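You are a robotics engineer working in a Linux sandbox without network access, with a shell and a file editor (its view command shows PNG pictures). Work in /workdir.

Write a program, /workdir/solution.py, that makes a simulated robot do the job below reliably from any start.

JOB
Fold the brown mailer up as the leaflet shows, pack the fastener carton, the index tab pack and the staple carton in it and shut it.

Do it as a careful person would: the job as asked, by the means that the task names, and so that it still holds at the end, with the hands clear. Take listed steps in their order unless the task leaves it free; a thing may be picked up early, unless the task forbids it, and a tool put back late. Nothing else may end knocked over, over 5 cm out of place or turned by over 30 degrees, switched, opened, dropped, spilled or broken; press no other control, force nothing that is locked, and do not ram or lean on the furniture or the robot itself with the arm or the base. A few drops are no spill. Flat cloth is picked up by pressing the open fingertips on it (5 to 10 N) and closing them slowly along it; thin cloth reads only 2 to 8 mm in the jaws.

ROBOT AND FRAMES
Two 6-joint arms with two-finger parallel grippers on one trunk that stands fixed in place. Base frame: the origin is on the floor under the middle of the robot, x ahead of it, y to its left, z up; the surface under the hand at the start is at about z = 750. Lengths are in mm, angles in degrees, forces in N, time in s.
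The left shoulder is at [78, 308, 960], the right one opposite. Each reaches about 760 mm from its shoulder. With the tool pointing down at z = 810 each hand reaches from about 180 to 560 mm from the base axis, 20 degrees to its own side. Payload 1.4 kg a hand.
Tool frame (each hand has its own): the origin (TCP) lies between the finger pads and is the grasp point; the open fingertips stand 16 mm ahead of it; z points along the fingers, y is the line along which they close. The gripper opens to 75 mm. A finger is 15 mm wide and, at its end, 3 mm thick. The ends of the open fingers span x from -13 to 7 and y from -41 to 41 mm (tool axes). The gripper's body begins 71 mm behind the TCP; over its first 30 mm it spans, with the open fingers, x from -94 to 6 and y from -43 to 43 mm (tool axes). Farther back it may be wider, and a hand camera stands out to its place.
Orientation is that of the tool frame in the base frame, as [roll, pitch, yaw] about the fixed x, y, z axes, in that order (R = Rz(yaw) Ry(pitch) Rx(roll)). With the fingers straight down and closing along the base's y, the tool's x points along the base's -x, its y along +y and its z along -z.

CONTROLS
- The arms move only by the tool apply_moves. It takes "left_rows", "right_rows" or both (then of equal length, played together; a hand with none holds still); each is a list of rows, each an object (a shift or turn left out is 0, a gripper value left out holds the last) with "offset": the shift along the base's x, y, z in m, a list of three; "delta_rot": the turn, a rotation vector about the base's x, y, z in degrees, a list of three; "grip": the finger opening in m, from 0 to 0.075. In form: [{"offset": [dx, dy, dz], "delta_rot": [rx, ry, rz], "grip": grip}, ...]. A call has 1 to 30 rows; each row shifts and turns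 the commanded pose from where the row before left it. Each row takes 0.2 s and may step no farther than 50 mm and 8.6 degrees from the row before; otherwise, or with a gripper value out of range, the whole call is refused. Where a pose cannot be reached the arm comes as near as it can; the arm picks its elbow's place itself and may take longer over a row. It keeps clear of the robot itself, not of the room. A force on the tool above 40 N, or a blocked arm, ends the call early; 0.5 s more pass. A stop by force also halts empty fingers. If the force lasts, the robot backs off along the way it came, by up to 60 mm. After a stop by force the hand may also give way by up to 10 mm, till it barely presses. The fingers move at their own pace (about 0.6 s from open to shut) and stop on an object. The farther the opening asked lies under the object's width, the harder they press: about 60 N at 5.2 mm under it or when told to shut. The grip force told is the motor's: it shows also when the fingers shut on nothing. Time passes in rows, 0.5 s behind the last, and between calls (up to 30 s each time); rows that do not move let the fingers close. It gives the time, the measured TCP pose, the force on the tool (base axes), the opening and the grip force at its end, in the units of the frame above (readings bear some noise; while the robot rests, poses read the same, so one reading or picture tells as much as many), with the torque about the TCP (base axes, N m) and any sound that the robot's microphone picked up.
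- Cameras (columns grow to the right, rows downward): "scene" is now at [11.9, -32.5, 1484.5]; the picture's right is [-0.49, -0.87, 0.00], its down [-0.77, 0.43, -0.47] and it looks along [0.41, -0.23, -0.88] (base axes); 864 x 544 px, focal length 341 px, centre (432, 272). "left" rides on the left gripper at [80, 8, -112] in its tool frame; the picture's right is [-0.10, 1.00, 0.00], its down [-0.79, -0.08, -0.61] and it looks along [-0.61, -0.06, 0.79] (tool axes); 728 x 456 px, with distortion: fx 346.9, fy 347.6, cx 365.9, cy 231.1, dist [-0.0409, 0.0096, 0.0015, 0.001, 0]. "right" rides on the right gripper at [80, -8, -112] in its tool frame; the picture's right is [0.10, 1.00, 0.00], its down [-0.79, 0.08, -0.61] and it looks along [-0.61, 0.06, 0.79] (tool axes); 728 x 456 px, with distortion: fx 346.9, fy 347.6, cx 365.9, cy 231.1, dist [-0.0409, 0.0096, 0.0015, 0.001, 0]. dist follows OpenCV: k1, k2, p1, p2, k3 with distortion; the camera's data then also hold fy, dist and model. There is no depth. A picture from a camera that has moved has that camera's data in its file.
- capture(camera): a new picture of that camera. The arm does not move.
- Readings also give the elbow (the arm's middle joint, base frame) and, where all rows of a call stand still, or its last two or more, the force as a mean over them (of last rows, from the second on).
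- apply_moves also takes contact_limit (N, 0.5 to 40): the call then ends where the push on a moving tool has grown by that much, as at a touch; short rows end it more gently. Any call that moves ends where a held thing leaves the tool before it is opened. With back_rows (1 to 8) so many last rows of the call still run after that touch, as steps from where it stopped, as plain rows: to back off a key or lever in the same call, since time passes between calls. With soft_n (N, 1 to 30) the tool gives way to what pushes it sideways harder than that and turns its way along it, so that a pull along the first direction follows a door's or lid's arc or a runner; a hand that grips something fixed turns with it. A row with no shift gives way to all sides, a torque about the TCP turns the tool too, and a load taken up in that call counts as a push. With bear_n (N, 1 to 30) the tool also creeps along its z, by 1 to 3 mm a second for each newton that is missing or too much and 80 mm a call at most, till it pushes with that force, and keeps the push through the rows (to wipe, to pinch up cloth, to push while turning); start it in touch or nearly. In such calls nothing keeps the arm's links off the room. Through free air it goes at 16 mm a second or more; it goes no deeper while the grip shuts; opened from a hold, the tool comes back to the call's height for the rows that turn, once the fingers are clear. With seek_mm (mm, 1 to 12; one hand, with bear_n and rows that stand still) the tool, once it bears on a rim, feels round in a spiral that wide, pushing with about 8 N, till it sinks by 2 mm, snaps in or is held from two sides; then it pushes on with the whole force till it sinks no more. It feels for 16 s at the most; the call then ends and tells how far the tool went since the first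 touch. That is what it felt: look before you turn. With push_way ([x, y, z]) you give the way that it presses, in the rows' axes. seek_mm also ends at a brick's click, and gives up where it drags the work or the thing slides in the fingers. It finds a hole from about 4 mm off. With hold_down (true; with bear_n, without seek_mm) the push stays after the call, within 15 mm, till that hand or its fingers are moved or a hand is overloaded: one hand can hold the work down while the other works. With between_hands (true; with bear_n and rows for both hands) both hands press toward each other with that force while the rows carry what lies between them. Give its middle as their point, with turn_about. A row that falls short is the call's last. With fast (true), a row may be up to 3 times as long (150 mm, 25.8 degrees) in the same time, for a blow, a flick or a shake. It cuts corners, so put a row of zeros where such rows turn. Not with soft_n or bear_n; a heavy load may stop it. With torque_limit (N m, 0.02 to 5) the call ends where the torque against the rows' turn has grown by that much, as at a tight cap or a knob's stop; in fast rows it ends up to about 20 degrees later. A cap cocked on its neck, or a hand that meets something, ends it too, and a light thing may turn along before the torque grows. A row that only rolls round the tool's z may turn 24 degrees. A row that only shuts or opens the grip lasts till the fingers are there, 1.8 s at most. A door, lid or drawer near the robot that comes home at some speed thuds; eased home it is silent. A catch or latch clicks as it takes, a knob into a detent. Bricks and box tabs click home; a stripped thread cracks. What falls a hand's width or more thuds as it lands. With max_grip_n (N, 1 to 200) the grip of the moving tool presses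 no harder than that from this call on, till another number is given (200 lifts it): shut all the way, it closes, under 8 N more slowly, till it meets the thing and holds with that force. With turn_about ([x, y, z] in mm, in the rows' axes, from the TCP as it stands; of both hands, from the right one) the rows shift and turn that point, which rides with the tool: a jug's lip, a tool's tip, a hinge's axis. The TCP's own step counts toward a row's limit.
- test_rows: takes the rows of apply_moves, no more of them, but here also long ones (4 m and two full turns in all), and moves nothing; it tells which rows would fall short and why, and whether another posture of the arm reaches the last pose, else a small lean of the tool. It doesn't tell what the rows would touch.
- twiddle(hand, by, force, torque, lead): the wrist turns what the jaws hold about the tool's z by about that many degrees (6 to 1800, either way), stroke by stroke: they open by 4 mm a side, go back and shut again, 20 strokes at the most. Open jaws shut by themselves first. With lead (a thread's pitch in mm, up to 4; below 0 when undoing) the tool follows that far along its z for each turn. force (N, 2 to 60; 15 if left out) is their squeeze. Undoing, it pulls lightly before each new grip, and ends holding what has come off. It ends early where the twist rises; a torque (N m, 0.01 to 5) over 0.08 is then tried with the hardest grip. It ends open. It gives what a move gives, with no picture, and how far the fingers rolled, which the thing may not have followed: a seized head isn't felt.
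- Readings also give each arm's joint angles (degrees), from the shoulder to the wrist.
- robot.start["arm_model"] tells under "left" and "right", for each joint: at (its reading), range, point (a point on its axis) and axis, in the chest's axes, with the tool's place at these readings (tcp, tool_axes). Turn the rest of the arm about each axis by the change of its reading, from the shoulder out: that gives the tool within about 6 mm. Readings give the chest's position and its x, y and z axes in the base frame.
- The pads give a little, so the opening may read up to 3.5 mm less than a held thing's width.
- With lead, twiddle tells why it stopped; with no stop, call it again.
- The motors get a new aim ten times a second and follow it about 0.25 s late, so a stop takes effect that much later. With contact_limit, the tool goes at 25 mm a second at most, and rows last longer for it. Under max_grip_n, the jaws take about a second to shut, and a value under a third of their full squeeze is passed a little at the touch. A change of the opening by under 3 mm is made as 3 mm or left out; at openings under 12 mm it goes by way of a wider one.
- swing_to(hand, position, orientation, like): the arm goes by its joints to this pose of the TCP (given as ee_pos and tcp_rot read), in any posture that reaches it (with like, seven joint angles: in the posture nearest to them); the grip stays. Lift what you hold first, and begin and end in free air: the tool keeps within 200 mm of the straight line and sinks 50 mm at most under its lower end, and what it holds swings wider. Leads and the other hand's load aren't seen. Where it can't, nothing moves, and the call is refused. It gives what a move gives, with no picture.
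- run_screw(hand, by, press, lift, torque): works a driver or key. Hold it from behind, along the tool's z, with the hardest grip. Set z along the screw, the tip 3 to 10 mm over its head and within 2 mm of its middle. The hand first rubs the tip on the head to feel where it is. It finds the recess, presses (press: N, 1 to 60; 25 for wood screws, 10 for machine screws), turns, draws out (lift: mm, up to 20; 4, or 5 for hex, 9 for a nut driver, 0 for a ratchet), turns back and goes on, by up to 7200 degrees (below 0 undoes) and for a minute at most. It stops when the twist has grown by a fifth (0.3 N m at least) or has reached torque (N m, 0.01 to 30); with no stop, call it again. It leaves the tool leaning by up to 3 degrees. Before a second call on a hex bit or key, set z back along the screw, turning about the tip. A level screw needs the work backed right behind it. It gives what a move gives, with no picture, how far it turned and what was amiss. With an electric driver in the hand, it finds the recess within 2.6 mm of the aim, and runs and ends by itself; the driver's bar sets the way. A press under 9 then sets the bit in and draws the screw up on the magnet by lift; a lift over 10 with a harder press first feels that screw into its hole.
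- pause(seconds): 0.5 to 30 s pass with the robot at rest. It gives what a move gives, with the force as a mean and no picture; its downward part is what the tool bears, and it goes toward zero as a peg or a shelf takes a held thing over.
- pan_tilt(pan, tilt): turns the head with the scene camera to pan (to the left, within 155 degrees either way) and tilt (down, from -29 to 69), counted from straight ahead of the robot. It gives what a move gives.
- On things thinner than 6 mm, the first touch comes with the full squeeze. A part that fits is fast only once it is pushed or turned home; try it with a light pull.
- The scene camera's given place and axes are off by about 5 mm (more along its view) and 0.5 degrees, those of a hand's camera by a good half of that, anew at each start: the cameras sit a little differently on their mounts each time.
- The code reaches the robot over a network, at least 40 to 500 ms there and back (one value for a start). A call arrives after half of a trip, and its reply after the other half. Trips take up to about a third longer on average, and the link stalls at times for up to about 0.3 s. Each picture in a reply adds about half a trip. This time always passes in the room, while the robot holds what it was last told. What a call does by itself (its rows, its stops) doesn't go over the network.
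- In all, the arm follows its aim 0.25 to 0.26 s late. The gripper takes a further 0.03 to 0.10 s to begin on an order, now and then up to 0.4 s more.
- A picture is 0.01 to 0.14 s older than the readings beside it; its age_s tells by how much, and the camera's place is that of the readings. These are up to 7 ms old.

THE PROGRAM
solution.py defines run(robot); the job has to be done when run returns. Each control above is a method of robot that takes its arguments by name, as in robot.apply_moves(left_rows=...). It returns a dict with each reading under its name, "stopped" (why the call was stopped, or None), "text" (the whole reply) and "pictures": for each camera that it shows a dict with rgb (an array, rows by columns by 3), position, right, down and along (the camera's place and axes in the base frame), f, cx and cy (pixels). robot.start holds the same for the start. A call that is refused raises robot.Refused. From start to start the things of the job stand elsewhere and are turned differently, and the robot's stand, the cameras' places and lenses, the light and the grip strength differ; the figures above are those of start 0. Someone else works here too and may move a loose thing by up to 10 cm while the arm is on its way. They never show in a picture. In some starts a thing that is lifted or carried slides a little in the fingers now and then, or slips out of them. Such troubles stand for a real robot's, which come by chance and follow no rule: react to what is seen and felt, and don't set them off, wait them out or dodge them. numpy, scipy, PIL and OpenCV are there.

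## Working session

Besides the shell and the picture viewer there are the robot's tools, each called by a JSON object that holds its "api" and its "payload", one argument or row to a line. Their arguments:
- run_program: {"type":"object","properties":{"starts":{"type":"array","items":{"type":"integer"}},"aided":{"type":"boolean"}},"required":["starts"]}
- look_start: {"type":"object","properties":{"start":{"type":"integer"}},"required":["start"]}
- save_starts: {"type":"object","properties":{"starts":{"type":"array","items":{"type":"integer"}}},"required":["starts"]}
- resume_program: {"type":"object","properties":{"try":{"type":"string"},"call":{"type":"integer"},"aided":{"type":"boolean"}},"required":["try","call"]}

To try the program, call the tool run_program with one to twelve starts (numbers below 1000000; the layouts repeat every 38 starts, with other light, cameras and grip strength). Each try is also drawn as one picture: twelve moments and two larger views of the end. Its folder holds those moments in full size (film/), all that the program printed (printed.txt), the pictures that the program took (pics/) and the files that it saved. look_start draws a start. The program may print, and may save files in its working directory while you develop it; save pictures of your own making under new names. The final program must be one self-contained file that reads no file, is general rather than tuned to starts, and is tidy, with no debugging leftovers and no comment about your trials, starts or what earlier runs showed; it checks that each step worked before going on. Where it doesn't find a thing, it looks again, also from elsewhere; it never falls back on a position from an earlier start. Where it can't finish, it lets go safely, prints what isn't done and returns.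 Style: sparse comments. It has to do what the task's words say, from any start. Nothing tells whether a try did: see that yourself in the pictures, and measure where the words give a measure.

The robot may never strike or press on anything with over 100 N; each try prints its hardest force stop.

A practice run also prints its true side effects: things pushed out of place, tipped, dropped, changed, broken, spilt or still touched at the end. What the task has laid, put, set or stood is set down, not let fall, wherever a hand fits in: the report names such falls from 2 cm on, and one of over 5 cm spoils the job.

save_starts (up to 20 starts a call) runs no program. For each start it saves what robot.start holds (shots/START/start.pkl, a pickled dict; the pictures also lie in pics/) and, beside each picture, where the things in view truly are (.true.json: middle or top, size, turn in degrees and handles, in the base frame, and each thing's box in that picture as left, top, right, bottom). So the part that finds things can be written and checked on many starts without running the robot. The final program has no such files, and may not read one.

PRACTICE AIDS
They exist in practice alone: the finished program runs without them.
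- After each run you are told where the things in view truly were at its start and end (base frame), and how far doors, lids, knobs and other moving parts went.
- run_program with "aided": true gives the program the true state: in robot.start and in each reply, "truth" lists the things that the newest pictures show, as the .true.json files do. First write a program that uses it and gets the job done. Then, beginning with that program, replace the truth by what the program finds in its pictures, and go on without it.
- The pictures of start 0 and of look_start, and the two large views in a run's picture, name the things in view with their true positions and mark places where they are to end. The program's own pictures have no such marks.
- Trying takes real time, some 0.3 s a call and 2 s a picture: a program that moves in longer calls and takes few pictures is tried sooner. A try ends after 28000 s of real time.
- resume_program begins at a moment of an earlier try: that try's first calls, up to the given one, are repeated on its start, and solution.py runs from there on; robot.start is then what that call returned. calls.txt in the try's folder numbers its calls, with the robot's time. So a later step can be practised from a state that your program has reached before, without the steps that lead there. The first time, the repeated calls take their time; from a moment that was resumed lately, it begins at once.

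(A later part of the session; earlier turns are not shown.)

{"api": "run_program", "payload": {
  "starts": [1],
  "aided": true
}}

```text
start 1: the program ran to its end; ended at 20 s after 15 calls; force stops 0; side effects: none; picture: runs/004_start1/film.png
truly, at the start (base frame, mm): brown mailer middle [374.0, -171.0, 751.0], turned -98.0 degrees; fastener carton middle [305.0, 196.0, 766.0], turned -94.0 degrees; brown mailer inside top [378.0, -172.0, 753.0], turned -98.0 degrees; index tab pack middle [390.0, 196.0, 766.0], turned -91.0 degrees; staple carton middle [475.0, 195.0, 766.0], turned -87.0 degrees; brown mailer front wall middle [284.0, -158.0, 751.0], turned to 0.0 degrees (shut 90.0, open 0.0); brown mailer left front ear middle [301.0, -44.0, 751.0], turned to -0.0 degrees (shut 90.0, open 0.0); brown mailer right front ear middle [269.0, -273.0, 751.0], turned to -0.0 degrees (shut 90.0, open 0.0); brown mailer left outer wall middle [392.0, -44.0, 751.0], turned to -0.0 degrees (shut 90.0, open 0.0); brown mailer right outer wall middle [357.0, -298.0, 751.0], turned to -0.0 degrees (shut 90.0, open 0.0); brown mailer left wall top middle [398.0, -7.0, 751.0], turned to 0.0 degrees (shut 90.0, open 0.0); brown mailer back wall middle [466.0, -184.0, 751.0], turned to -0.0 degrees (shut 90.0, open 0.0); brown mailer left back ear middle [480.0, -69.0, 751.0], turned to 0.0 degrees (shut 90.0, open 0.0); brown mailer right wall top middle [351.0, -335.0, 751.0], turned to 0.0 degrees (shut 90.0, open 0.0); brown mailer left inner wall middle [403.0, 30.0, 751.0], turned to 0.0 degrees (shut 90.0, open 0.0); brown mailer right back ear middle [448.0, -298.0, 751.0], turned to 0.0 degrees (shut 90.0, open 0.0)
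truly, at the end (base frame, mm): brown mailer middle [374.0, -171.0, 751.0], turned -98.0 degrees; fastener carton middle [305.0, 196.0, 766.0], turned -94.0 degrees; brown mailer inside top [378.0, -172.0, 753.0], turned -98.0 degrees; index tab pack middle [390.0, 196.0, 766.0], turned -91.0 degrees; staple carton middle [475.0, 195.0, 766.0], turned -87.0 degrees; brown mailer right inner wall middle [346.0, -372.0, 751.0], turned to 0.0 degrees (shut 90.0, open 0.0); brown mailer right wall top middle [351.0, -335.0, 751.0], turned to 0.0 degrees (shut 90.0, open 0.0); brown mailer right front ear middle [269.0, -273.0, 751.0], turned to -0.0 degrees (shut 90.0, open 0.0); brown mailer right outer wall middle [357.0, -298.0, 751.0], turned to -0.0 degrees (shut 90.0, open 0.0); goods board middle [390.0, 196.0, 754.0], turned -91.0 degrees; dusting cloth middle [583.0, -668.0, 833.0], its own corners [[711.0, -652.0, 825.0], [700.0, -637.0, 830.0], [702.0, -634.0, 836.0], [701.0, -660.0, 841.0]], 27% lying open; brown mailer right back ear middle [448.0, -298.0, 751.0], turned to 0.0 degrees (shut 90.0, open 0.0); index card middle [610.0, 520.0, 751.0], turned -87.0 degrees
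truly, parts that move: brown mailer front wall turns from 90 (shut) to 0 (open) degrees: 0 at the start, 0 to 0 on the way, 0 at the end; brown mailer left front ear turns from 90 (shut) to 0 (open) degrees: -0 at the start, -0 to -0 on the way, -0 at the end; brown mailer right front ear turns from 90 (shut) to 0 (open) degrees: -0 at the start, -0 to -0 on the way, -0 at the end; brown mailer left outer wall turns from 90 (shut) to 0 (open) degrees: -0 at the start, -0 to -0 on the way, -0 at the end; brown mailer right outer wall turns from 90 (shut) to 0 (open) degrees: -0 at the start, -0 to -0 on the way, -0 at the end; brown mailer left wall top turns from 90 (shut) to 0 (open) degrees: 0 at the start, 0 to 0 on the way, 0 at the end; brown mailer back wall turns from 90 (shut) to 0 (open) degrees: -0 at the start, -0 to -0 on the way, -0 at the end; brown mailer left back ear turns from 90 (shut) to 0 (open) degrees: 0 at the start, 0 to 0 on the way, 0 at the end
ft_ee_pos: [255.6, 468.6, 1002.7]
left_tcp_rot: [179.2, -0.9, -179.3]
left_contact_force: [0.3, 1.1, 0.4]
left_ft_torque: [0.03, 0.02, -0.01]
left_opening: 75.0
left_grip_force: 0.1
left_joint angles: [-34.6, 5.0, 0.0, 94.4, 80.9, 91.1, -33.9]
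left_elbow: [95.1, 324.1, 1223.2]
right_ee_pos: [308.4, -250.0, 881.5]
right_tcp_rot: [179.6, 15.6, -179.4]
right_contact_force: [3.2, -0.5, -0.2]
right_ft_torque: [0.03, 0.08, 0.06]
right_opening: 75.0
right_grip_force: 0.1
right_joint angles: [11.2, -4.5, 0.0, 131.2, 37.9, 92.5, 10.3]
right_elbow: [58.8, -299.9, 1223.0]
right joints allow a turn about the tool's z of: [110.0, -140.0]
chest position: [-0.1, -0.0, 960.1]
chest axes: [[1.0, 0.0, 0.0], [0.0, 1.0, 0.0], [0.0, 0.0, 1.0]]
head pan, tilt: [0.9, 61.3]
['stopped', 'text', 'time_s', 'left_ee_pos', 'left_tcp_rot', 'left_contact_force', 'left_ft_torque', 'left_opening', 'left_grip_force', 'left_joint angles', 'left_elbow', 'right_ee_pos', 'right_tcp_rot', 'right_contact_force', 'right_ft_torque', 'right_opening', 'right_grip_force', 'right_joint angles', 'right_elbow', "right joints allow a turn about the tool's z of", 'chest position', 'chest axes', 'head pan, tilt', 'truth', 'pictures'] []
right [ 250. -480. 1000.] [180.   0. 180.] real 1.7032227516174316
time_s: 19.7
left_ee_pos: [255.6, 468.6, 1002.7]
left_tcp_rot: [179.2, -0.9, -179.3]
left_contact_force: [-0.3, -0.1, 0.2]
left_ft_torque: [-0.01, -0.02, 0.01]
left_opening: 75.0
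left_grip_force: 0.0
left_joint angles: [-34.6, 5.0, 0.0, 94.4, 80.9, 91.1, -33.9]
left_elbow: [95.1, 324.1, 1223.2]
right_ee_pos: [237.9, -562.2, 1002.9]
right_tcp_rot: [-178.0, 19.1, 178.8]
right_contact_force: [-1.7, 2.1, -2.7]
right_ft_torque: [-0.05, -0.03, -0.06]
right_opening: 75.0
right_grip_force: 0.2
right_joint angles: [-57.1, 3.8, 0.0, 94.7, 68.8, 75.5, -53.9]
right_elbow: [79.9, -331.0, 1223.0]
right joints allow a turn about the tool's z of: [180.0, -60.0]
chest position: [-0.1, -0.0, 960.1]
chest axes: [[1.0, 0.0, 0.0], [0.0, 1.0, 0.0], [0.0, 0.0, 1.0]]
head pan, tilt: [0.9, 61.4]
['stopped', 'text', 'time_s', 'left_ee_pos', 'left_tcp_rot', 'left_contact_force', 'left_ft_torque', 'left_opening', 'left_grip_force', 'left_joint angles', 'left_elbow', 'right_ee_pos', 'right_tcp_rot', 'right_contact_force', 'right_ft_torque', 'right_opening', 'right_grip_force', 'right_joint angles', 'right_elbow', "right joints allow a turn about the tool's z of", 'chest position', 'chest axes', 'head pan, tilt', 'truth', 'pictures'] []
```

```bash
cd /workdir; ls -R runs/004_start1 | head -60; cat runs/004_start1/calls.txt | cut -c1-300; head -c 1500 runs/004_start1/printed.txt; grep -E "^right |^right_ee|^right_tcp|^stopped|short|reach|^time" runs/004_start1/printed.txt
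```

```text
runs/004_start1:
calls.txt
film
film.png
pics
printed.txt
solution.py

runs/004_start1/film:
00_0s.png
01_0s.png
02_3s.png
03_3s.png
04_8s.png
05_8s.png
06_15s.png
07_15s.png
08_20s.png
09_20s.png
10_20s.png
11_20s.png

runs/004_start1/pics:
000_left.json
000_left.png
000_right.json
000_right.png
000_scene.json
000_scene.png
002_scene.json
002_scene.png
004_right.json
004_right.png
007_right.json
007_right.png
009_right.json
009_right.png
011_right.json
011_right.png
014_right.json
014_right.png
016_right.json
016_right.png
1 2.7 s apply_moves
2 2.9 s capture
3 6.6 s apply_moves
4 6.9 s capture
5 8.3 s apply_moves
6 8.6 s capture
7 9.7 s apply_moves
8 9.9 s capture
9 11.8 s apply_moves
10 12.1 s capture
11 14.5 s apply_moves
12 14.8 s capture
13 16.6 s apply_moves
14 16.8 s capture
15 19.7 s apply_moves
/workdir/runs/004_start1 ['.link', 'solution.py', 'printed.txt', 'pics'] 3.13.15 (main, Aug  5 2026, 12:25:43) [GCC 15.3.0] True
['Refused', '_answer', '_n', 'start']
right [ 250. -480. 1000.] [180.   0. 180.] real 1.528759241104126
time_s: 2.7
left_ee_pos: [255.5, 468.6, 1002.7]
left_tcp_rot: [179.2, -0.9, -179.3]
left_contact_force: [-1.2, 0.2, -1.0]
left_ft_torque: [-0.01, 0.0, 0.05]
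left_opening: 75.0
left_grip_force: 0.1
left_joint angles: [-34.6, 5.0, 0.0, 94.4, 80.9, 91.1, -33.9]
left_elbow: [95.1, 324.1, 1223.2]
right_ee_pos: [249.3, -479.8, 996.8]
right_tcp_rot: [-179.2, 0.8, 178.1]
right_contact_force: [-1.6, 1.3, -2.9]
right_ft_torque: [0.0, -0.05, -0.06]
right_opening: 75.0
right_grip_force: 0.0
right_joint angles: [-37.7, 4.1, 0.0, 96.4, 78.4, 90.2, -35.9]
right_elbow: [91.1, -323.9, 1222.9]
right joints allow a turn about the tool's z of: [170.0, -80.0]
chest position: [-0.1, -0.0, 960.1]
chest axes: [[1.0, 0.0, 0.0], [0.0, 1.0, 0.0], [0.0, 0.0, 1.0]]
head pan, tilt: [0.9, 61.4]
['stopped', 'text', 'time_s', 'left_ee_pos', 'left_tcp_rot', 'left_contact_force', 'left_ft_torque', 'left_opening', 'left_grip_force', 'left_joint angles', 'left_elbow', 'right_ee_pos', 'right_tcp_rot', 'right_contact_force', 'right_ft_torque', 'right_opening', 'right_grip_force', 'right_joint angles', 'right_elbow', "right joints allow a turn about the tool's z of", 'chest position', 'chest axes', 'head pan, tilt', 'truth', 'pictures'] []
right [ 520.  -80. 1050.] [180.  45. 180.] realright [ 250. -480. 1000.] [180.   0. 180.] real 1.528759241104126
time_s: 2.7
right_ee_pos: [249.3, -479.8, 996.8]
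right_tcp_rot: [-179.2, 0.8, 178.1]
right joints allow a turn about the tool's z of: [170.0, -80.0]
right [ 520.  -80. 1050.] [180.  45. 180.] real 2.156167507171631
time_s: 6.6
right_ee_pos: [512.4, -82.1, 1049.9]
right_tcp_rot: [180.0, 43.2, -178.2]
right joints allow a turn about the tool's z of: [90.0, -140.0]
right [ 620.  -40. 1050.] [180.  45. 180.] real 0.8905692100524902
time_s: 8.3
right_ee_pos: [575.1, -52.0, 1058.6]
right_tcp_rot: [178.5, 46.5, 179.7]
right hand out of reach, approached as far as the arm can: row 3 (row 3: the arm can't take that pose from this posture; short by 23.0 mm and 0.0 degrees)
right joints allow a turn about the tool's z of: [10.0, 0.0]
['stopped', 'text', 'time_s', 'left_ee_pos', 'left_tcp_rot', 'left_contact_force', 'left_ft_torque', 'left_opening', 'left_grip_force', 'left_joint angles', 'left_elbow', 'right_ee_pos', 'right_tcp_rot', 'right_contact_force', 'right_ft_torque', 'right_opening', 'right_grip_force', 'right_joint angles', 'right_elbow', 'right hand out of reach, approached as far as the arm can', "right joints allow a turn about the tool's z of", 'chest position', 'chest axes', 'head pan, tilt', 'truth', 'pictures'] []
right [ 660.   40. 1050.] [180.  45. 180.] real 0.6710159778594971
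time_s: 9.7
right_ee_pos: [574.1, -52.7, 1059.7]
right_tcp_rot: [178.7, 46.3, 179.7]
right hand out of reach, approached as far as the arm can: row 1 (row 1: the arm can't take that pose from this posture; short by 31.0 mm and 0.0 degrees)
right joints allow a turn about the tool's z of: [90.0, 0.0]
['stopped', 'text', 'time_s', 'left_ee_pos', 'left_tcp_rot', 'left_contact_force', 'left_ft_torque', 'left_opening', 'left_grip_force', 'left_joint angles', 'left_elbow', 'right_ee_pos', 'right_tcp_rot', 'right_contact_force', 'right_ft_torque', 'right_opening', 'right_grip_force', 'right_joint angles', 'right_elbow', 'right hand out of reach, approached as far as the arm can', "right joints allow a turn about the tool's z of", 'chest position', 'chest axes', 'head pan, tilt', 'truth', 'pictures'] []
right [ 660. -100. 1020.] [180.  45. 180.] real 1.1151108741760254
time_s: 11.8
right_ee_pos: [572.2, -201.3, 1004.2]
right_tcp_rot: [-178.5, 42.1, 179.0]
right joints allow a turn about the tool's z of: [110.0, -130.0]
right [ 400. -170. 1000.] [180. -20. 180.] real 1.488675594329834
time_s: 14.5
right_ee_pos: [397.9, -246.8, 998.7]
right_tcp_rot: [-179.1, -0.4, 179.5]
right hand out of reach, approached as far as the arm can: row 8 (row 8: joint 4 at its end (1 is at the shoulder); short by 24.0 mm and 6.0 degrees)
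right joints allow a turn about the tool's z of: [110.0, -130.0]
['stopped', 'text', 'time_s', 'left_ee_pos', 'left_tcp_rot', 'left_contact_force', 'left_ft_torque', 'left_opening', 'left_grip_force', 'left_joint angles', 'left_elbow', 'right_ee_pos', 'right_tcp_rot', 'right_contact_force', 'right_ft_torque', 'right_opening', 'right_grip_force', 'right_joint angles', 'right_elbow', 'right hand out of reach, approached as far as the arm can', "right joints allow a turn about the tool's z of", 'chest position', 'chest axes', 'head pan, tilt', 'truth', 'pictures'] []
right [ 330. -170.  880.] [180.   0. 180.] real 1.072230339050293
time_s: 16.6
right_ee_pos: [308.4, -250.0, 881.5]
right_tcp_rot: [179.6, 15.6, -179.4]
right joints allow a turn about the tool's z of: [110.0, -140.0]
right [ 250. -480. 1000.] [180.   0. 180.] real 1.7032227516174316
time_s: 19.7
right_ee_pos: [237.9, -562.2, 1002.9]
right_tcp_rot: [-178.0, 19.1, 178.8]
right joints allow a turn about the tool's z of: [180.0, -60.0]
```

View /workdir/runs/004_start1/film.png

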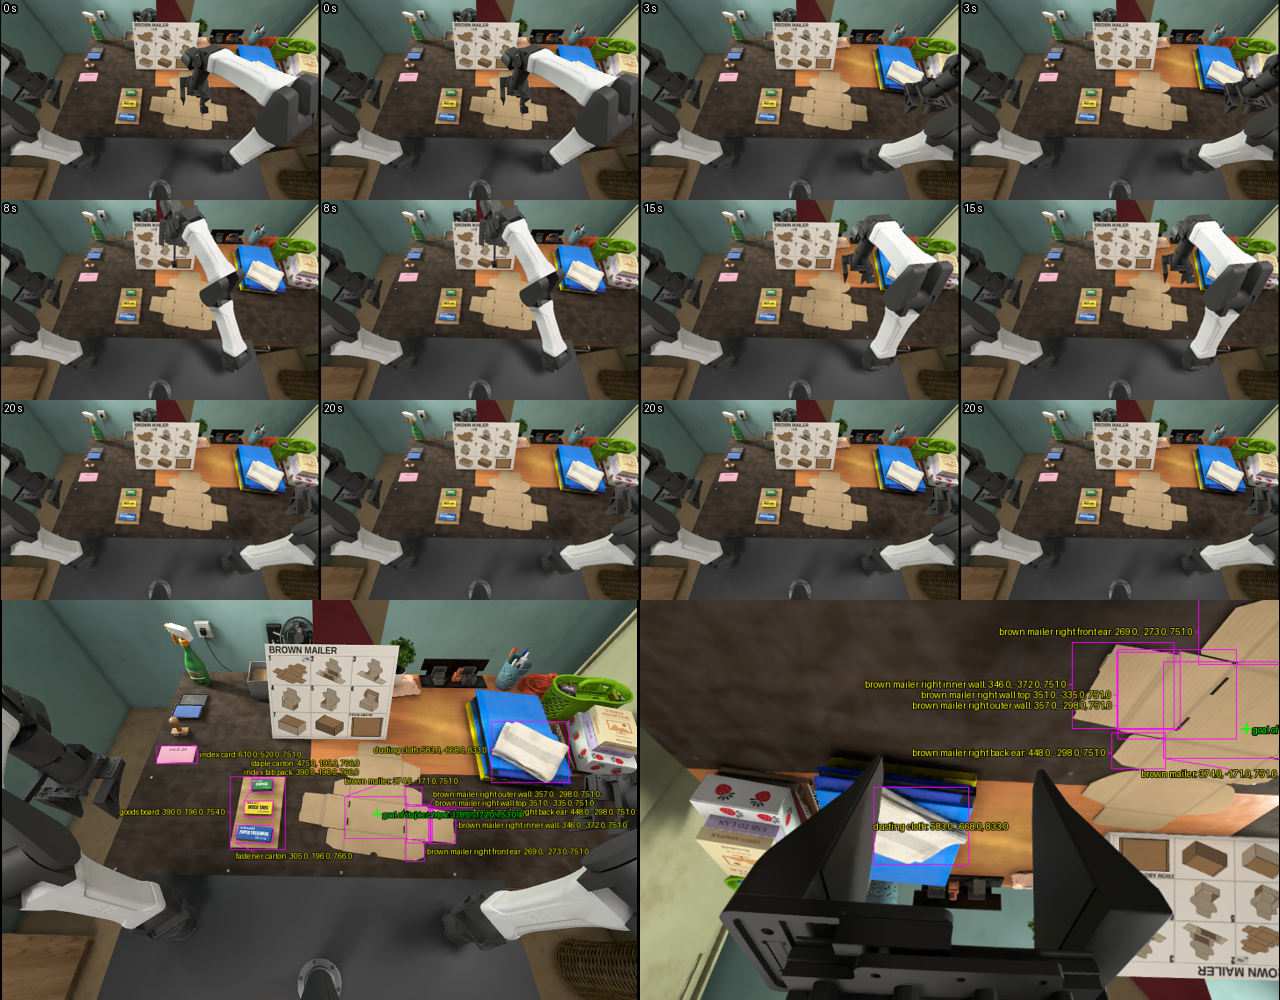

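```bash
cd /workdir; python3 -c "
from PIL import Image
W=Image.new('RGB',(728*2,456*3))
for i,n in enumerate(['004','007','009','011','014','016']):
    W.paste(Image.open(f'runs/004_start1/pics/{n}_right.png').rotate(180),((i%2)*728,(i//2)*456))
W.save('dev/v.png')
Image.open('runs/004_start1/pics/002_scene.png').crop((300,50,660,380)).resize((1440,1320),Image.LANCZOS).save('dev/v2.png')
"
```

```text
(no output)
```

View /workdir/dev/v.png

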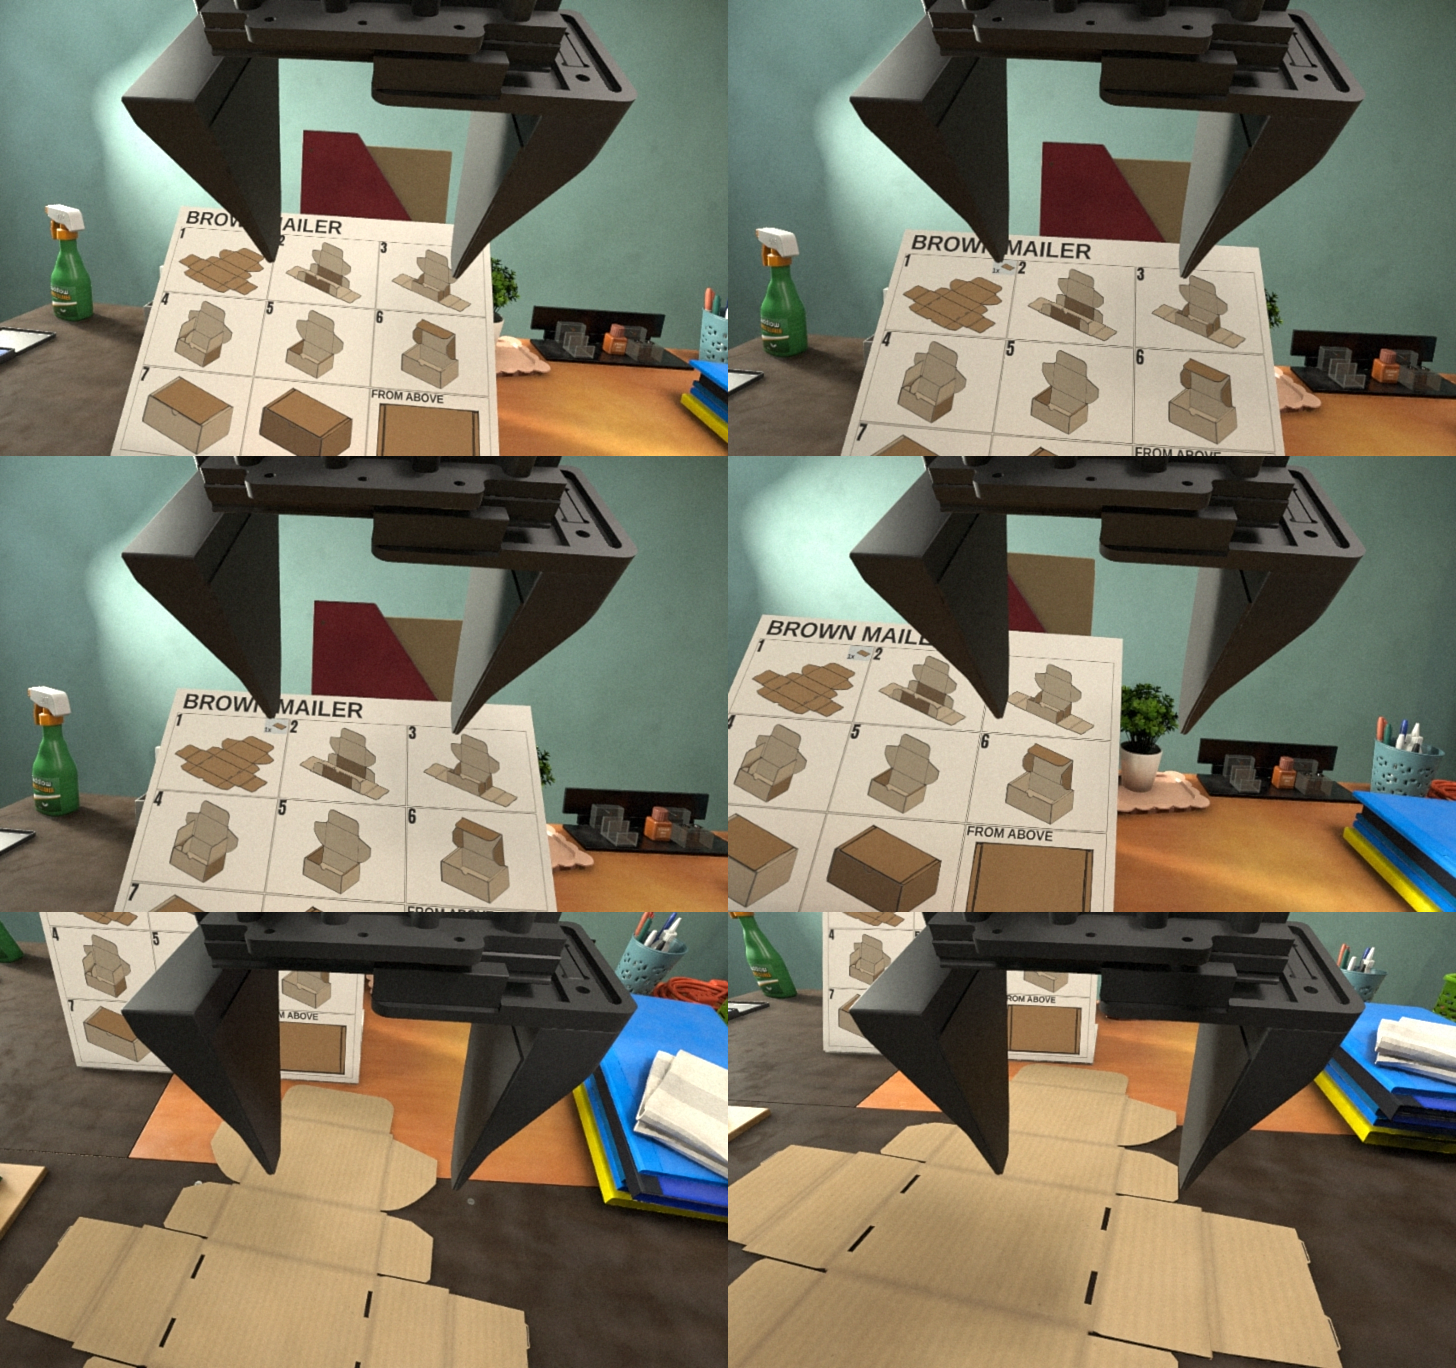

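View /workdir/dev/v2.png

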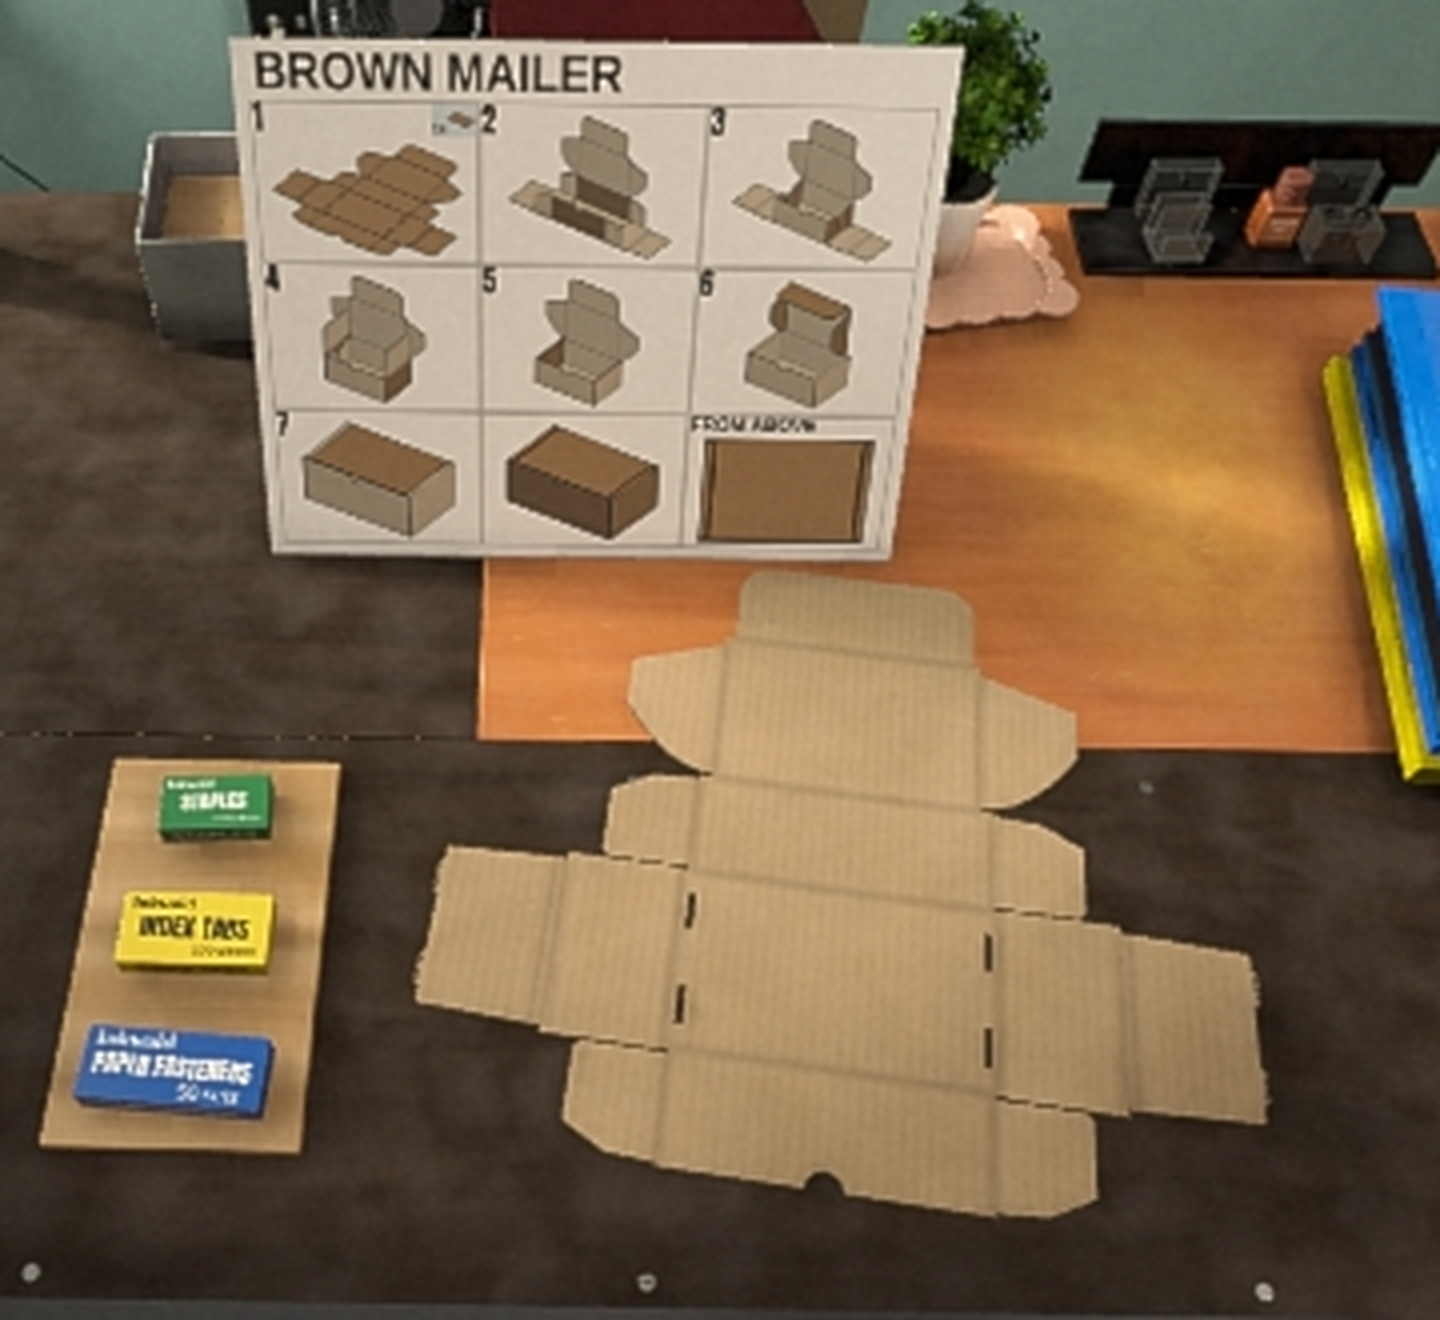

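```bash
cd /workdir; pip list 2>/dev/null | head -40; which gcc g++ cc; cat > dev/geo.py <<'E'
import json,pickle,numpy as np,collections
acc=collections.defaultdict(list)
for s in range(38):
    T={}
    for c in ['scene','left','right']:
        for t in json.load(open(f'shots/{s}/pics/000_{c}.true.json'))['things']:
            T.setdefault(t['name'],t)
    m=T['brown mailer']; c=np.array(m['centre'])
    # refine yaw
    a=np.radians(m['yaw'])
    num=[]
    for n,off in [('brown mailer left inner wall',np.pi),('brown mailer right inner wall',0),('brown mailer tuck flap',np.pi/2),('brown mailer lid',np.pi/2)]:
        if n in T:
            d=np.array(T[n]['centre'])-c; num.append(((np.arctan2(d[1],d[0])-off-a+np.pi)%(2*np.pi)-np.pi))
    if num: a+=np.mean(num)
    R=np.array([[np.cos(a),np.sin(a),0],[-np.sin(a),np.cos(a),0],[0,0,1]])
    for n,t in T.items():
        if n.startswith('brown mailer'):
            for k in ['centre','top','pivot']:
                if k in t: acc[n,k].append(R@(np.array(t[k])-c))
            if 'handles' in t: acc[n,'handle'].append(R@(np.array(t['handles'][0])-c))
            if 'axis' in t: acc[n,'axis'].append(R@np.array(t['axis']))
    if 'goods board' in T and s<14: print(T['goods board'])
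for k in sorted(acc): print(k,len(acc[k]),np.mean(acc[k],0).round(1))
E
python3 dev/geo.py
```

```text
{'name': 'goods board', 'centre': [425.0, 290.0, 754.0], 'size': [140.0, 250.0, 8.0], 'yaw': -90.0, 'tilt': 0, 'foot_top_z': [750.0, 758.0], 'box': [308, 216, 401, 315]}
{'name': 'goods board', 'centre': [475.0, 190.0, 754.0], 'size': [140.0, 250.0, 8.0], 'yaw': -90.0, 'tilt': 0, 'foot_top_z': [750.0, 758.0], 'box': [200, 270, 293, 412]}
{'name': 'goods board', 'centre': [475.0, 290.0, 754.0], 'size': [140.0, 250.0, 8.0], 'yaw': -90.0, 'tilt': 0, 'foot_top_z': [750.0, 758.0], 'box': [283, 221, 368, 318]}
{'name': 'goods board', 'centre': [433.0, 294.0, 754.0], 'size': [140.0, 250.0, 8.0], 'yaw': -90.0, 'tilt': 0, 'foot_top_z': [750.0, 758.0], 'box': [302, 172, 413, 290]}
('brown mailer', 'centre') 38 [0. 0. 0.]
('brown mailer back wall', 'axis') 38 [ 1. -0.  0.]
('brown mailer back wall', 'centre') 38 [-0.  92.1  0. ]
('brown mailer back wall', 'pivot') 38 [-0.1 57.5  0. ]
('brown mailer front wall', 'axis') 38 [-1.  0.  0.]
('brown mailer front wall', 'centre') 38 [  0.1 -91.6   0. ]
('brown mailer front wall', 'pivot') 38 [  0.  -57.5   0. ]
('brown mailer inside', 'top') 37 [0.1 4.  2. ]
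('brown mailer left back ear', 'axis') 34 [0. 1. 0.]
('brown mailer left back ear', 'centre') 34 [-115.6   90.6    0. ]
('brown mailer left back ear', 'handle') 34 [-135.3   86.8    0. ]
('brown mailer left back ear', 'pivot') 34 [-89.9  92.7   0. ]
('brown mailer left front ear', 'axis') 38 [0. 1. 0.]
('brown mailer left front ear', 'centre') 38 [-115.5  -90.6    0. ]
('brown mailer left front ear', 'handle') 38 [-135.4  -86.8    0. ]
('brown mailer left front ear', 'pivot') 38 [-89.9 -92.7   0. ]
('brown mailer left inner wall', 'axis') 36 [0. 1. 0.]
('brown mailer left inner wall', 'centre') 36 [-203.1   -0.     0. ]
('brown mailer left inner wall', 'handle') 36 [-2.294e+02 -1.000e-01  0.000e+00]
('brown mailer left inner wall', 'pivot') 36 [-1.691e+02 -1.000e-01  0.000e+00]
('brown mailer left lid wing', 'axis') 10 [-0.  1.  0.]
('brown mailer left lid wing', 'centre') 10 [-107.4  182.4    0. ]
('brown mailer left lid wing', 'handle') 10 [-134.   193.6    0. ]
('brown mailer left lid wing', 'pivot') 10 [-82.  180.9   0. ]
('brown mailer left outer wall', 'axis') 38 [0. 1. 0.]
('brown mailer left outer wall', 'centre') 38 [-128.   -0.    0.]
('brown mailer left outer wall', 'pivot') 38 [-93.3  -0.1   0. ]
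('brown mailer left wall top', 'axis') 38 [0. 1. 0.]
('brown mailer left wall top', 'centre') 38 [-165.8   -0.     0. ]
('brown mailer left wall top', 'pivot') 38 [-162.3   -0.     0. ]
('brown mailer lid', 'axis') 9 [1. 0. 0.]
('brown mailer lid', 'centre') 9 [1.000e-01 1.824e+02 0.000e+00]
('brown mailer lid', 'pivot') 9 [ -0.  126.6   0. ]
('brown mailer right back ear', 'axis') 17 [ 0. -1.  0.]
('brown mailer right back ear', 'centre') 17 [115.3  90.8   0. ]
('brown mailer right back ear', 'handle') 17 [135.3  87.    0. ]
('brown mailer right back ear', 'pivot') 17 [89.8 93.   0. ]
('brown mailer right front ear', 'axis') 36 [-0. -1.  0.]
('brown mailer right front ear', 'centre') 36 [115.6 -90.5   0. ]
('brown mailer right front ear', 'handle') 36 [135.4 -86.6   0. ]
('brown mailer right front ear', 'pivot') 36 [ 89.8 -92.7   0. ]
('brown mailer right inner wall', 'axis') 6 [-0. -1.  0.]
('brown mailer right inner wall', 'centre') 6 [203.   0.   0.]
('brown mailer right inner wall', 'handle') 6 [2.293e+02 1.000e-01 0.000e+00]
('brown mailer right inner wall', 'pivot') 6 [ 1.69e+02 -1.00e-01  0.00e+00]
('brown mailer right outer wall', 'axis') 37 [-0. -1.  0.]
('brown mailer right outer wall', 'centre') 37 [1.279e+02 1.000e-01 0.000e+00]
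('brown mailer right outer wall', 'pivot') 37 [93.3 -0.   0. ]
('brown mailer right wall top', 'axis') 23 [-0. -1.  0.]
('brown mailer right wall top', 'centre') 23 [1.657e+02 1.000e-01 0.000e+00]
('brown mailer right wall top', 'pivot') 23 [1.622e+02 1.000e-01 0.000e+00]
('brown mailer tuck flap', 'axis') 1 [ 1. -0.  0.]
('brown mailer tuck flap', 'centre') 1 [ -0.4 268.3   0. ]
('brown mailer tuck flap', 'handle') 1 [ -0.5 291.9   0. ]
('brown mailer tuck flap', 'pivot') 1 [  0.3 237.8   0. ]which: no gcc in (/usr/local/sbin:/usr/local/bin:/usr/sbin:/usr/bin:/sbin:/bin)
which: no g++ in (/usr/local/sbin:/usr/local/bin:/usr/sbin:/usr/bin:/sbin:/bin)
which: no cc in (/usr/local/sbin:/usr/local/bin:/usr/sbin:/usr/bin:/sbin:/bin)
```

```bash
cd /workdir; cat > dev/kin.py <<'E'
import numpy as np, pickle
from scipy.spatial.transform import Rotation as Rot
d=pickle.load(open('/workdir/shots/0/start.pkl','rb'))
np.set_printoptions(precision=2,suppress=True,linewidth=160)
def rot(ax,a): return Rot.from_rotvec(np.array(ax)/np.linalg.norm(ax)*np.radians(a)).as_matrix()
if __name__=='__main__':
  for s in (0,1,5):
    d=pickle.load(open(f'/workdir/shots/{s}/start.pkl','rb'))
    for h in ('left','right'):
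        m=d['arm_model'][h]
        idx=[0,1,3,4,5,6]
        P=[np.array(m['point'][i]) for i in idx]; A=[np.array(m['axis'][i]) for i in idx]; q=[m['at'][i] for i in idx]
        tcp=np.array(m['tcp']); T=np.array(m['tool_axes']).T
        q0=[0,0,90,0,90,0]
        for i in range(6):
            R=rot(A[i],q0[i]-q[i])
            for j in range(i+1,6): P[j]=P[i]+R@(P[j]-P[i]); A[j]=R@A[j]
            tcp=P[i]+R@(tcp-P[i]); T=R@T
        print(h,np.array(P).ravel(),np.array(A).ravel(),tcp,T.ravel(),sep='\n')
E
python3 dev/kin.py
```

```text
left
[ 60.   300.   -40.9   79.95 299.97   0.    79.98 299.97 264.05 324.96 299.98 324.   398.95 299.99 363.54 434.22 299.94 324.04]
[ 0.  0. -1.  0.  1.  0.  0.  1. -0.  0.  1. -0.  0. -0.  1. -1. -0. -0.]
[565.24 299.96 279.99]
[ 0. -0.  1. -0.  1.  0. -1. -0.  0.]
right
[  60.   -300.    -40.9    79.96 -299.97   -0.     80.   -299.95  264.04  324.96 -299.99  324.01  399.   -299.96  363.53  434.27 -300.04  324.05]
[ 0.  0.  1. -0.  1.  0. -0.  1. -0. -0.  1. -0. -0. -0. -1.  1.  0. -0.]
[ 565.27 -300.    280.  ]
[-0. -0.  1. -0.  1.  0. -1. -0. -0.]
left
[ 60.   300.   -40.9   80.   299.94   0.    80.03 299.99 264.   324.97 299.95 323.94 398.97 300.03 363.47 434.27 299.97 323.98]
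[ 0.  0. -1. -0.  1.  0. -0.  1. -0. -0.  1. -0.  0.  0.  1. -1. -0.  0.]
[565.25 300.02 279.94]
[-0. -0.  1.  0.  1.  0. -1.  0. -0.]
right
[  60.   -300.    -40.9    80.   -300.02    0.     80.   -299.97  264.01  325.02 -299.97  324.05  399.1  -300.01  363.57  434.33 -299.99  324.02]
[ 0.  0.  1. -0.  1.  0. -0.  1.  0. -0.  1.  0.  0.  0. -1.  1.  0.  0.]
[ 565.35 -299.95  280.01]
[ 0. -0.  1. -0.  1.  0. -1. -0.  0.]
left
[ 60.   300.   -40.9   79.99 299.99  -0.    79.94 299.94 264.03 325.01 299.95 323.97 398.92 300.04 363.49 434.21 299.97 323.99]
[ 0.  0. -1. -0.  1.  0. -0.  1. -0. -0.  1.  0.  0. -0.  1. -1.  0.  0.]
[565.27 299.95 279.95]
[ 0.  0.  1. -0.  1. -0. -1. -0. -0.]
right
[  60.   -300.    -40.9    80.01 -300.02    0.     80.02 -300.    263.97  325.06 -299.96  324.    399.07 -300.01  363.4   434.37 -300.01  323.94]
[ 0.  0.  1.  0.  1.  0.  0.  1.  0.  0.  1.  0. -0. -0. -1.  1.  0. -0.]
[ 565.37 -300.04  279.96]
[-0. -0.  1.  0.  1.  0. -1. -0. -0.]
```

```bash
cd /workdir; cat > dev/lib.py <<'E'
import numpy as np, time, pickle
from scipy.spatial.transform import Rotation as Rot
np.set_printoptions(precision=1,suppress=True,linewidth=200)
H=('left','right')
A=lambda *a: np.array(a,float)
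def Rm(rpy): return Rot.from_euler('xyz',rpy,degrees=True).as_matrix()
def rot(ax,a):
    ax=np.asarray(ax,float); return Rot.from_rotvec(ax/np.linalg.norm(ax)*np.radians(a)).as_matrix()
def Rx(a):
    c,s=np.cos(np.radians(a)),np.sin(np.radians(a)); return np.array([[1,0,0],[0,c,-s],[0,s,c]])
def Ry(a):
    c,s=np.cos(np.radians(a)),np.sin(np.radians(a)); return np.array([[c,0,s],[0,1,0],[-s,0,c]])
def Rz(a):
    c,s=np.cos(np.radians(a)),np.sin(np.radians(a)); return np.array([[c,-s,0],[s,c,0],[0,0,1]])
def rv(R): return Rot.from_matrix(R).as_rotvec(degrees=True)
def vr(v): return Rot.from_rotvec(v,degrees=True).as_matrix()
DOWN=np.diag([-1.,1,-1])
LIM=np.array([[-148,173],[-88,118],[2,175],[-88,88],[2,178],[-118,118]],float)
T0=np.array([[0,0,1.],[0,1,0],[-1,0,0]])
MIR=np.diag([1.,-1,1])
def fk(h,q,full=False):
    R=Rz(q[0]); p=A(60,-300,960); pts=[p]
    p=p+R@A(20,0,0); pts.append(p); R=R@Ry(q[1])
    p=p+R@A(0,0,264); pts.append(p); R=R@Ry(q[2]-90)
    p=p+R@A(245,0,60); pts.append(p); R=R@Ry(q[3])
    p=p+R@A(74,0,0); pts.append(p); R=R@Rz(90-q[4])@Rx(q[5])
    p=p+R@A(166.3,0,-44); pts.append(p); R=R@T0
    if h=='left': p=MIR@p; R=MIR@R@MIR; pts=[MIR@x for x in pts]
    return (p,R,pts) if full else (p,R)
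def ik(h,p,R):
    if h=='left': p=MIR@p; R=MIR@R@MIR
    W=p-166.3*R[:,2]-44*R[:,0]-A(60,-300,960)
    q1=np.degrees(np.arctan2(W[1],W[0]))
    M=Rz(-q1)@R@T0.T
    q5=90-np.degrees(np.arcsin(np.clip(M[1,0],-1,1)))
    ph=np.degrees(np.arctan2(-M[2,0],M[0,0]))
    N=Rz(q5-90)@Ry(-ph)@M
    q6=np.degrees(np.arctan2(N[2,1],N[1,1]))
    x=np.hypot(W[0],W[1])-20-74*np.cos(np.radians(ph)); z=W[2]+74*np.sin(np.radians(ph))
    d=np.hypot(x,z); l2=np.hypot(245,60)
    c=(d*d-264**2-l2**2)/(2*264*l2)
    if abs(c)>1: return None
    e=np.arccos(c)
    q2=np.degrees(np.arctan2(x,z)-np.arctan2(l2*np.sin(e),264+l2*np.cos(e)))
    q3=np.degrees(e)+np.degrees(np.arctan2(60,245))
    q4=(ph-q2-(q3-90)+180)%360-180
    return A(q1,q2,q3,q4,q5,q6)
def margin(h,p,R):
    q=ik(h,p,R)
    if q is None: return -99.
    return min((q-LIM[:,0]).min(),(LIM[:,1]-q).min(),q[2]-25)
def meas(r,h): return np.array(r[h+'_ee_pos']),Rm(r[h+'_tcp_rot'])
def joints(r,h): return np.array(r[h+'_joint angles'])[[0,1,3,4,5,6]]
if __name__=='__main__':
    for s in range(3):
        d=pickle.load(open(f'/workdir/shots/{s}/start.pkl','rb'))
        for h in H:
            p,R=meas(d,h); q=joints(d,h)
            p2,R2=fk(h,q); print(p2-p,rv(R2@R.T),ik(h,p,R)-q)
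    for pitch in (0,-20,-45,-70):
      print('pitch',pitch)
      for x in range(700,100,-50):
        s=''
        for y in range(400,-650,-50):
            az=np.degrees(np.arctan2(y+300,x-60))
            R=Rz(az)@Ry(pitch)@DOWN
            s+='%4d'%margin('right',A(x,y,770),R)
        print(x,s)
E
python3 dev/lib.py
```

```text
[-0.1  0.6 -0.2] [ 0.1  0.  -0. ] [ 0.1 -0.  -0.   0.1 -0.1  0.1]
[0.4 0.1 0.2] [-0.  -0.1 -0.1] [-0.  -0.   0.1 -0.  -0.  -0.1]
[-0.   0.1 -0.1] [-0.1 -0.   0. ] [ 0.1 -0.  -0.   0.   0.1  0.1]
[ 0.   0.1 -0.1] [0. 0. 0.] [ 0. -0.  0.  0.  0.  0.]
[-0.3  0.2 -0.2] [-0.1  0.1 -0. ] [ 0.1 -0.1  0.  -0.1  0.1  0.1]
[0.5 0.3 0.2] [ 0. -0. -0.] [-0.  -0.1  0.1 -0.   0.  -0. ]
pitch 0
700  -99 -99 -99 -99 -99 -99 -99 -99 -99 -99 -99 -99 -99 -99 -99 -99 -99 -99 -99 -99 -99
650  -99 -99 -99 -99 -99 -99 -99 -99 -99 -99 -99 -99 -99 -99 -99 -99 -99 -99 -99 -99 -99
600  -99 -99 -99 -99 -99 -99 -99 -99 -99 -99 -99 -99 -99 -99 -99 -99 -99 -99 -99 -99 -99
550  -99 -99 -99 -99 -99 -99 -99 -99 -99 -99 -99 -99 -99 -99 -99 -99 -99 -99 -99 -99 -99
500  -99 -99 -99 -99 -99 -99 -99 -99 -99 -99   6  24  28  30  31  30  28  24   6 -99 -99
450  -99 -99 -99 -99 -99 -99 -99 -99 -99  24  31  36  39  41  41  41  39  36  31  24 -99
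400  -99 -99 -99 -99 -99 -99 -99  -1  27  35  41  45  47  49  49  49  47  45  41  35  27
350  -99 -99 -99 -99 -99 -99 -99  27  36  43  48  51  54  55  56  55  54  51  48  43  36
300  -99 -99 -99 -99 -99 -99  23  35  42  48  53  55  49  45  43  45  49  55  53  48  42
250  -99 -99 -99 -99 -99  -3  30  40  47  53  53  44  37  33  31  33  37  44  53  53  47
200  -99 -99 -99 -99 -99  19  35  44  51  56  44  35  27  21  19  21  27  35  44  56  51
150  -99 -99 -99 -99 -99  26  38  46  53  50  38  28  18  11   9  11  18  28  38  50  53
pitch -20
700  -99 -99 -99 -99 -99 -99 -99 -99 -99 -99 -99 -99 -99 -99 -99 -99 -99 -99 -99 -99 -99
650  -99 -99 -99 -99 -99 -99 -99 -99 -99 -99 -99 -99 -99 -99 -99 -99 -99 -99 -99 -99 -99
600  -99 -99 -99 -99 -99 -99 -99 -99 -99 -99 -99  15  24  29  30  29  24  15 -99 -99 -99
550  -99 -99 -99 -99 -99 -99 -99 -99 -10  24  37  45  50  54  55  54  50  45  37  24 -10
500  -99 -99 -99 -99 -99 -99 -99  13  35  48  57  63  65  67  67  67  65  63  57  48  35
450  -99 -99 -99 -99 -99 -99  17  39  54  63  67  69  65  62  61  62  65  69  67  63  54
400  -99 -99 -99 -99 -99  11  39  55  65  70  62  56  51  48  47  48  51  56  62  70  65
350  -99 -99 -99 -99 -99  33  53  65  69  59  51  44  39  36  35  36  39  44  51  59  69
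300  -99 -99 -99 -99  20  46  63  69  59  49  40  33  28  24  23  24  28  33  40  49  59
250  -99 -99 -99 -99  33  55  67  63  51  41  31  23  17  13  12  13  17  23  31  41  51
200  -99 -99 -99   7  42  62  69  57  45  34  24  15   8   3   2   3   8  15  24  34  45
150  -99 -99 -99  18  47  64  67  53  41  29  18   9   1  -4  -5  -4   1   9  18  29  41
pitch -45
700  -99 -99 -99 -99 -99 -99 -99 -99 -99 -99   3  18  26  29  31  29  26  18   3 -99 -99
650  -99 -99 -99 -99 -99 -99 -99 -99  14  30  40  47  51  54  55  54  51  47  40  30  14
600  -99 -99 -99 -99 -99 -99   0  28  43  53  60  66  69  70  70  70  69  66  60  53  43
550  -99 -99 -99 -99 -99  10  35  50  61  69  72  67  64  61  61  61  64  67  72  69  61
500  -99 -99 -99 -99  10  37  53  65  72  65  59  53  50  48  47  48  50  53  59  65  72
450  -99 -99 -99  -5  34  53  67  71  61  53  46  41  37  35  34  35  37  41  46  53  61
400  -99 -99 -99  26  49  65  71  60  50  42  35  29  25  23  22  23  25  29  35  42  50
350  -99 -99   9  41  60  71  62  51  41  32  25  19  14  11  10  11  14  19  25  32  41
300  -99 -99  27  51  68  66  54  43  33  23  15   9   3   0   0   0   3   9  15  23  33
250  -99 -99  37  58  71  60  48  36  25  16   7   0  -6 -10 -11 -10  -6   0   7  16  25
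200  -99  11  43  64  69  55  43  31  20   9   0  -8 -15 -16 -26 -16 -15  -8   0   9  20
150  -99  19  48  67  66  52  39  27  16   5  -5 -15 -38 -62 -65 -62 -38 -15  -5   5  16
pitch -70
700  -99 -99 -99 -99 -99 -99 -99  14  31  42  49  51  49  47  47  47  49  51  49  42  31
650  -99 -99 -99 -99 -99  -5  27  42  50  47  43  41  39  37  37  37  39  41  43  47  50
600  -99 -99 -99 -99   7  33  48  48  42  38  34  31  29  28  28  28  29  31  34  38  42
550  -99 -99 -99   6  35  50  45  39  34  30  26  23  20  19  18  19  20  23  26  30  34
500  -99 -99 -99  33  49  45  38  32  26  21  17  14  11   9   8   9  11  14  17  21  26
450  -99 -99  25  48  46  38  31  25  19  13   8   4   0  -1  -2  -1   0   4   8  13  19
400  -99  10  40  48  40  32  25  18  11   5  -1  -7 -12 -16 -17 -16 -12  -7  -1   5  11
350  -99  28  49  43  35  27  19  11   3  -4 -13 -23 -32 -39 -41 -39 -32 -23 -13  -4   3
300    0  39  48  39  30  22  14   5  -4 -15 -29 -46 -63 -75 -80 -75 -63 -46 -29 -15  -4
250   18  46  45  35  27  18   9   0 -12 -28 -51 -78-151-137-133-137-151 -78 -51 -28 -12
200   27  50  42  33  24  15   5  -6 -21 -43 -76-143-123-112 -62-112-123-143 -76 -43 -21
150   32  51  40  31  22  12   2 -10 -29 -58-154-124 -61 -62 -62 -62 -61-124-154 -58 -29
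```

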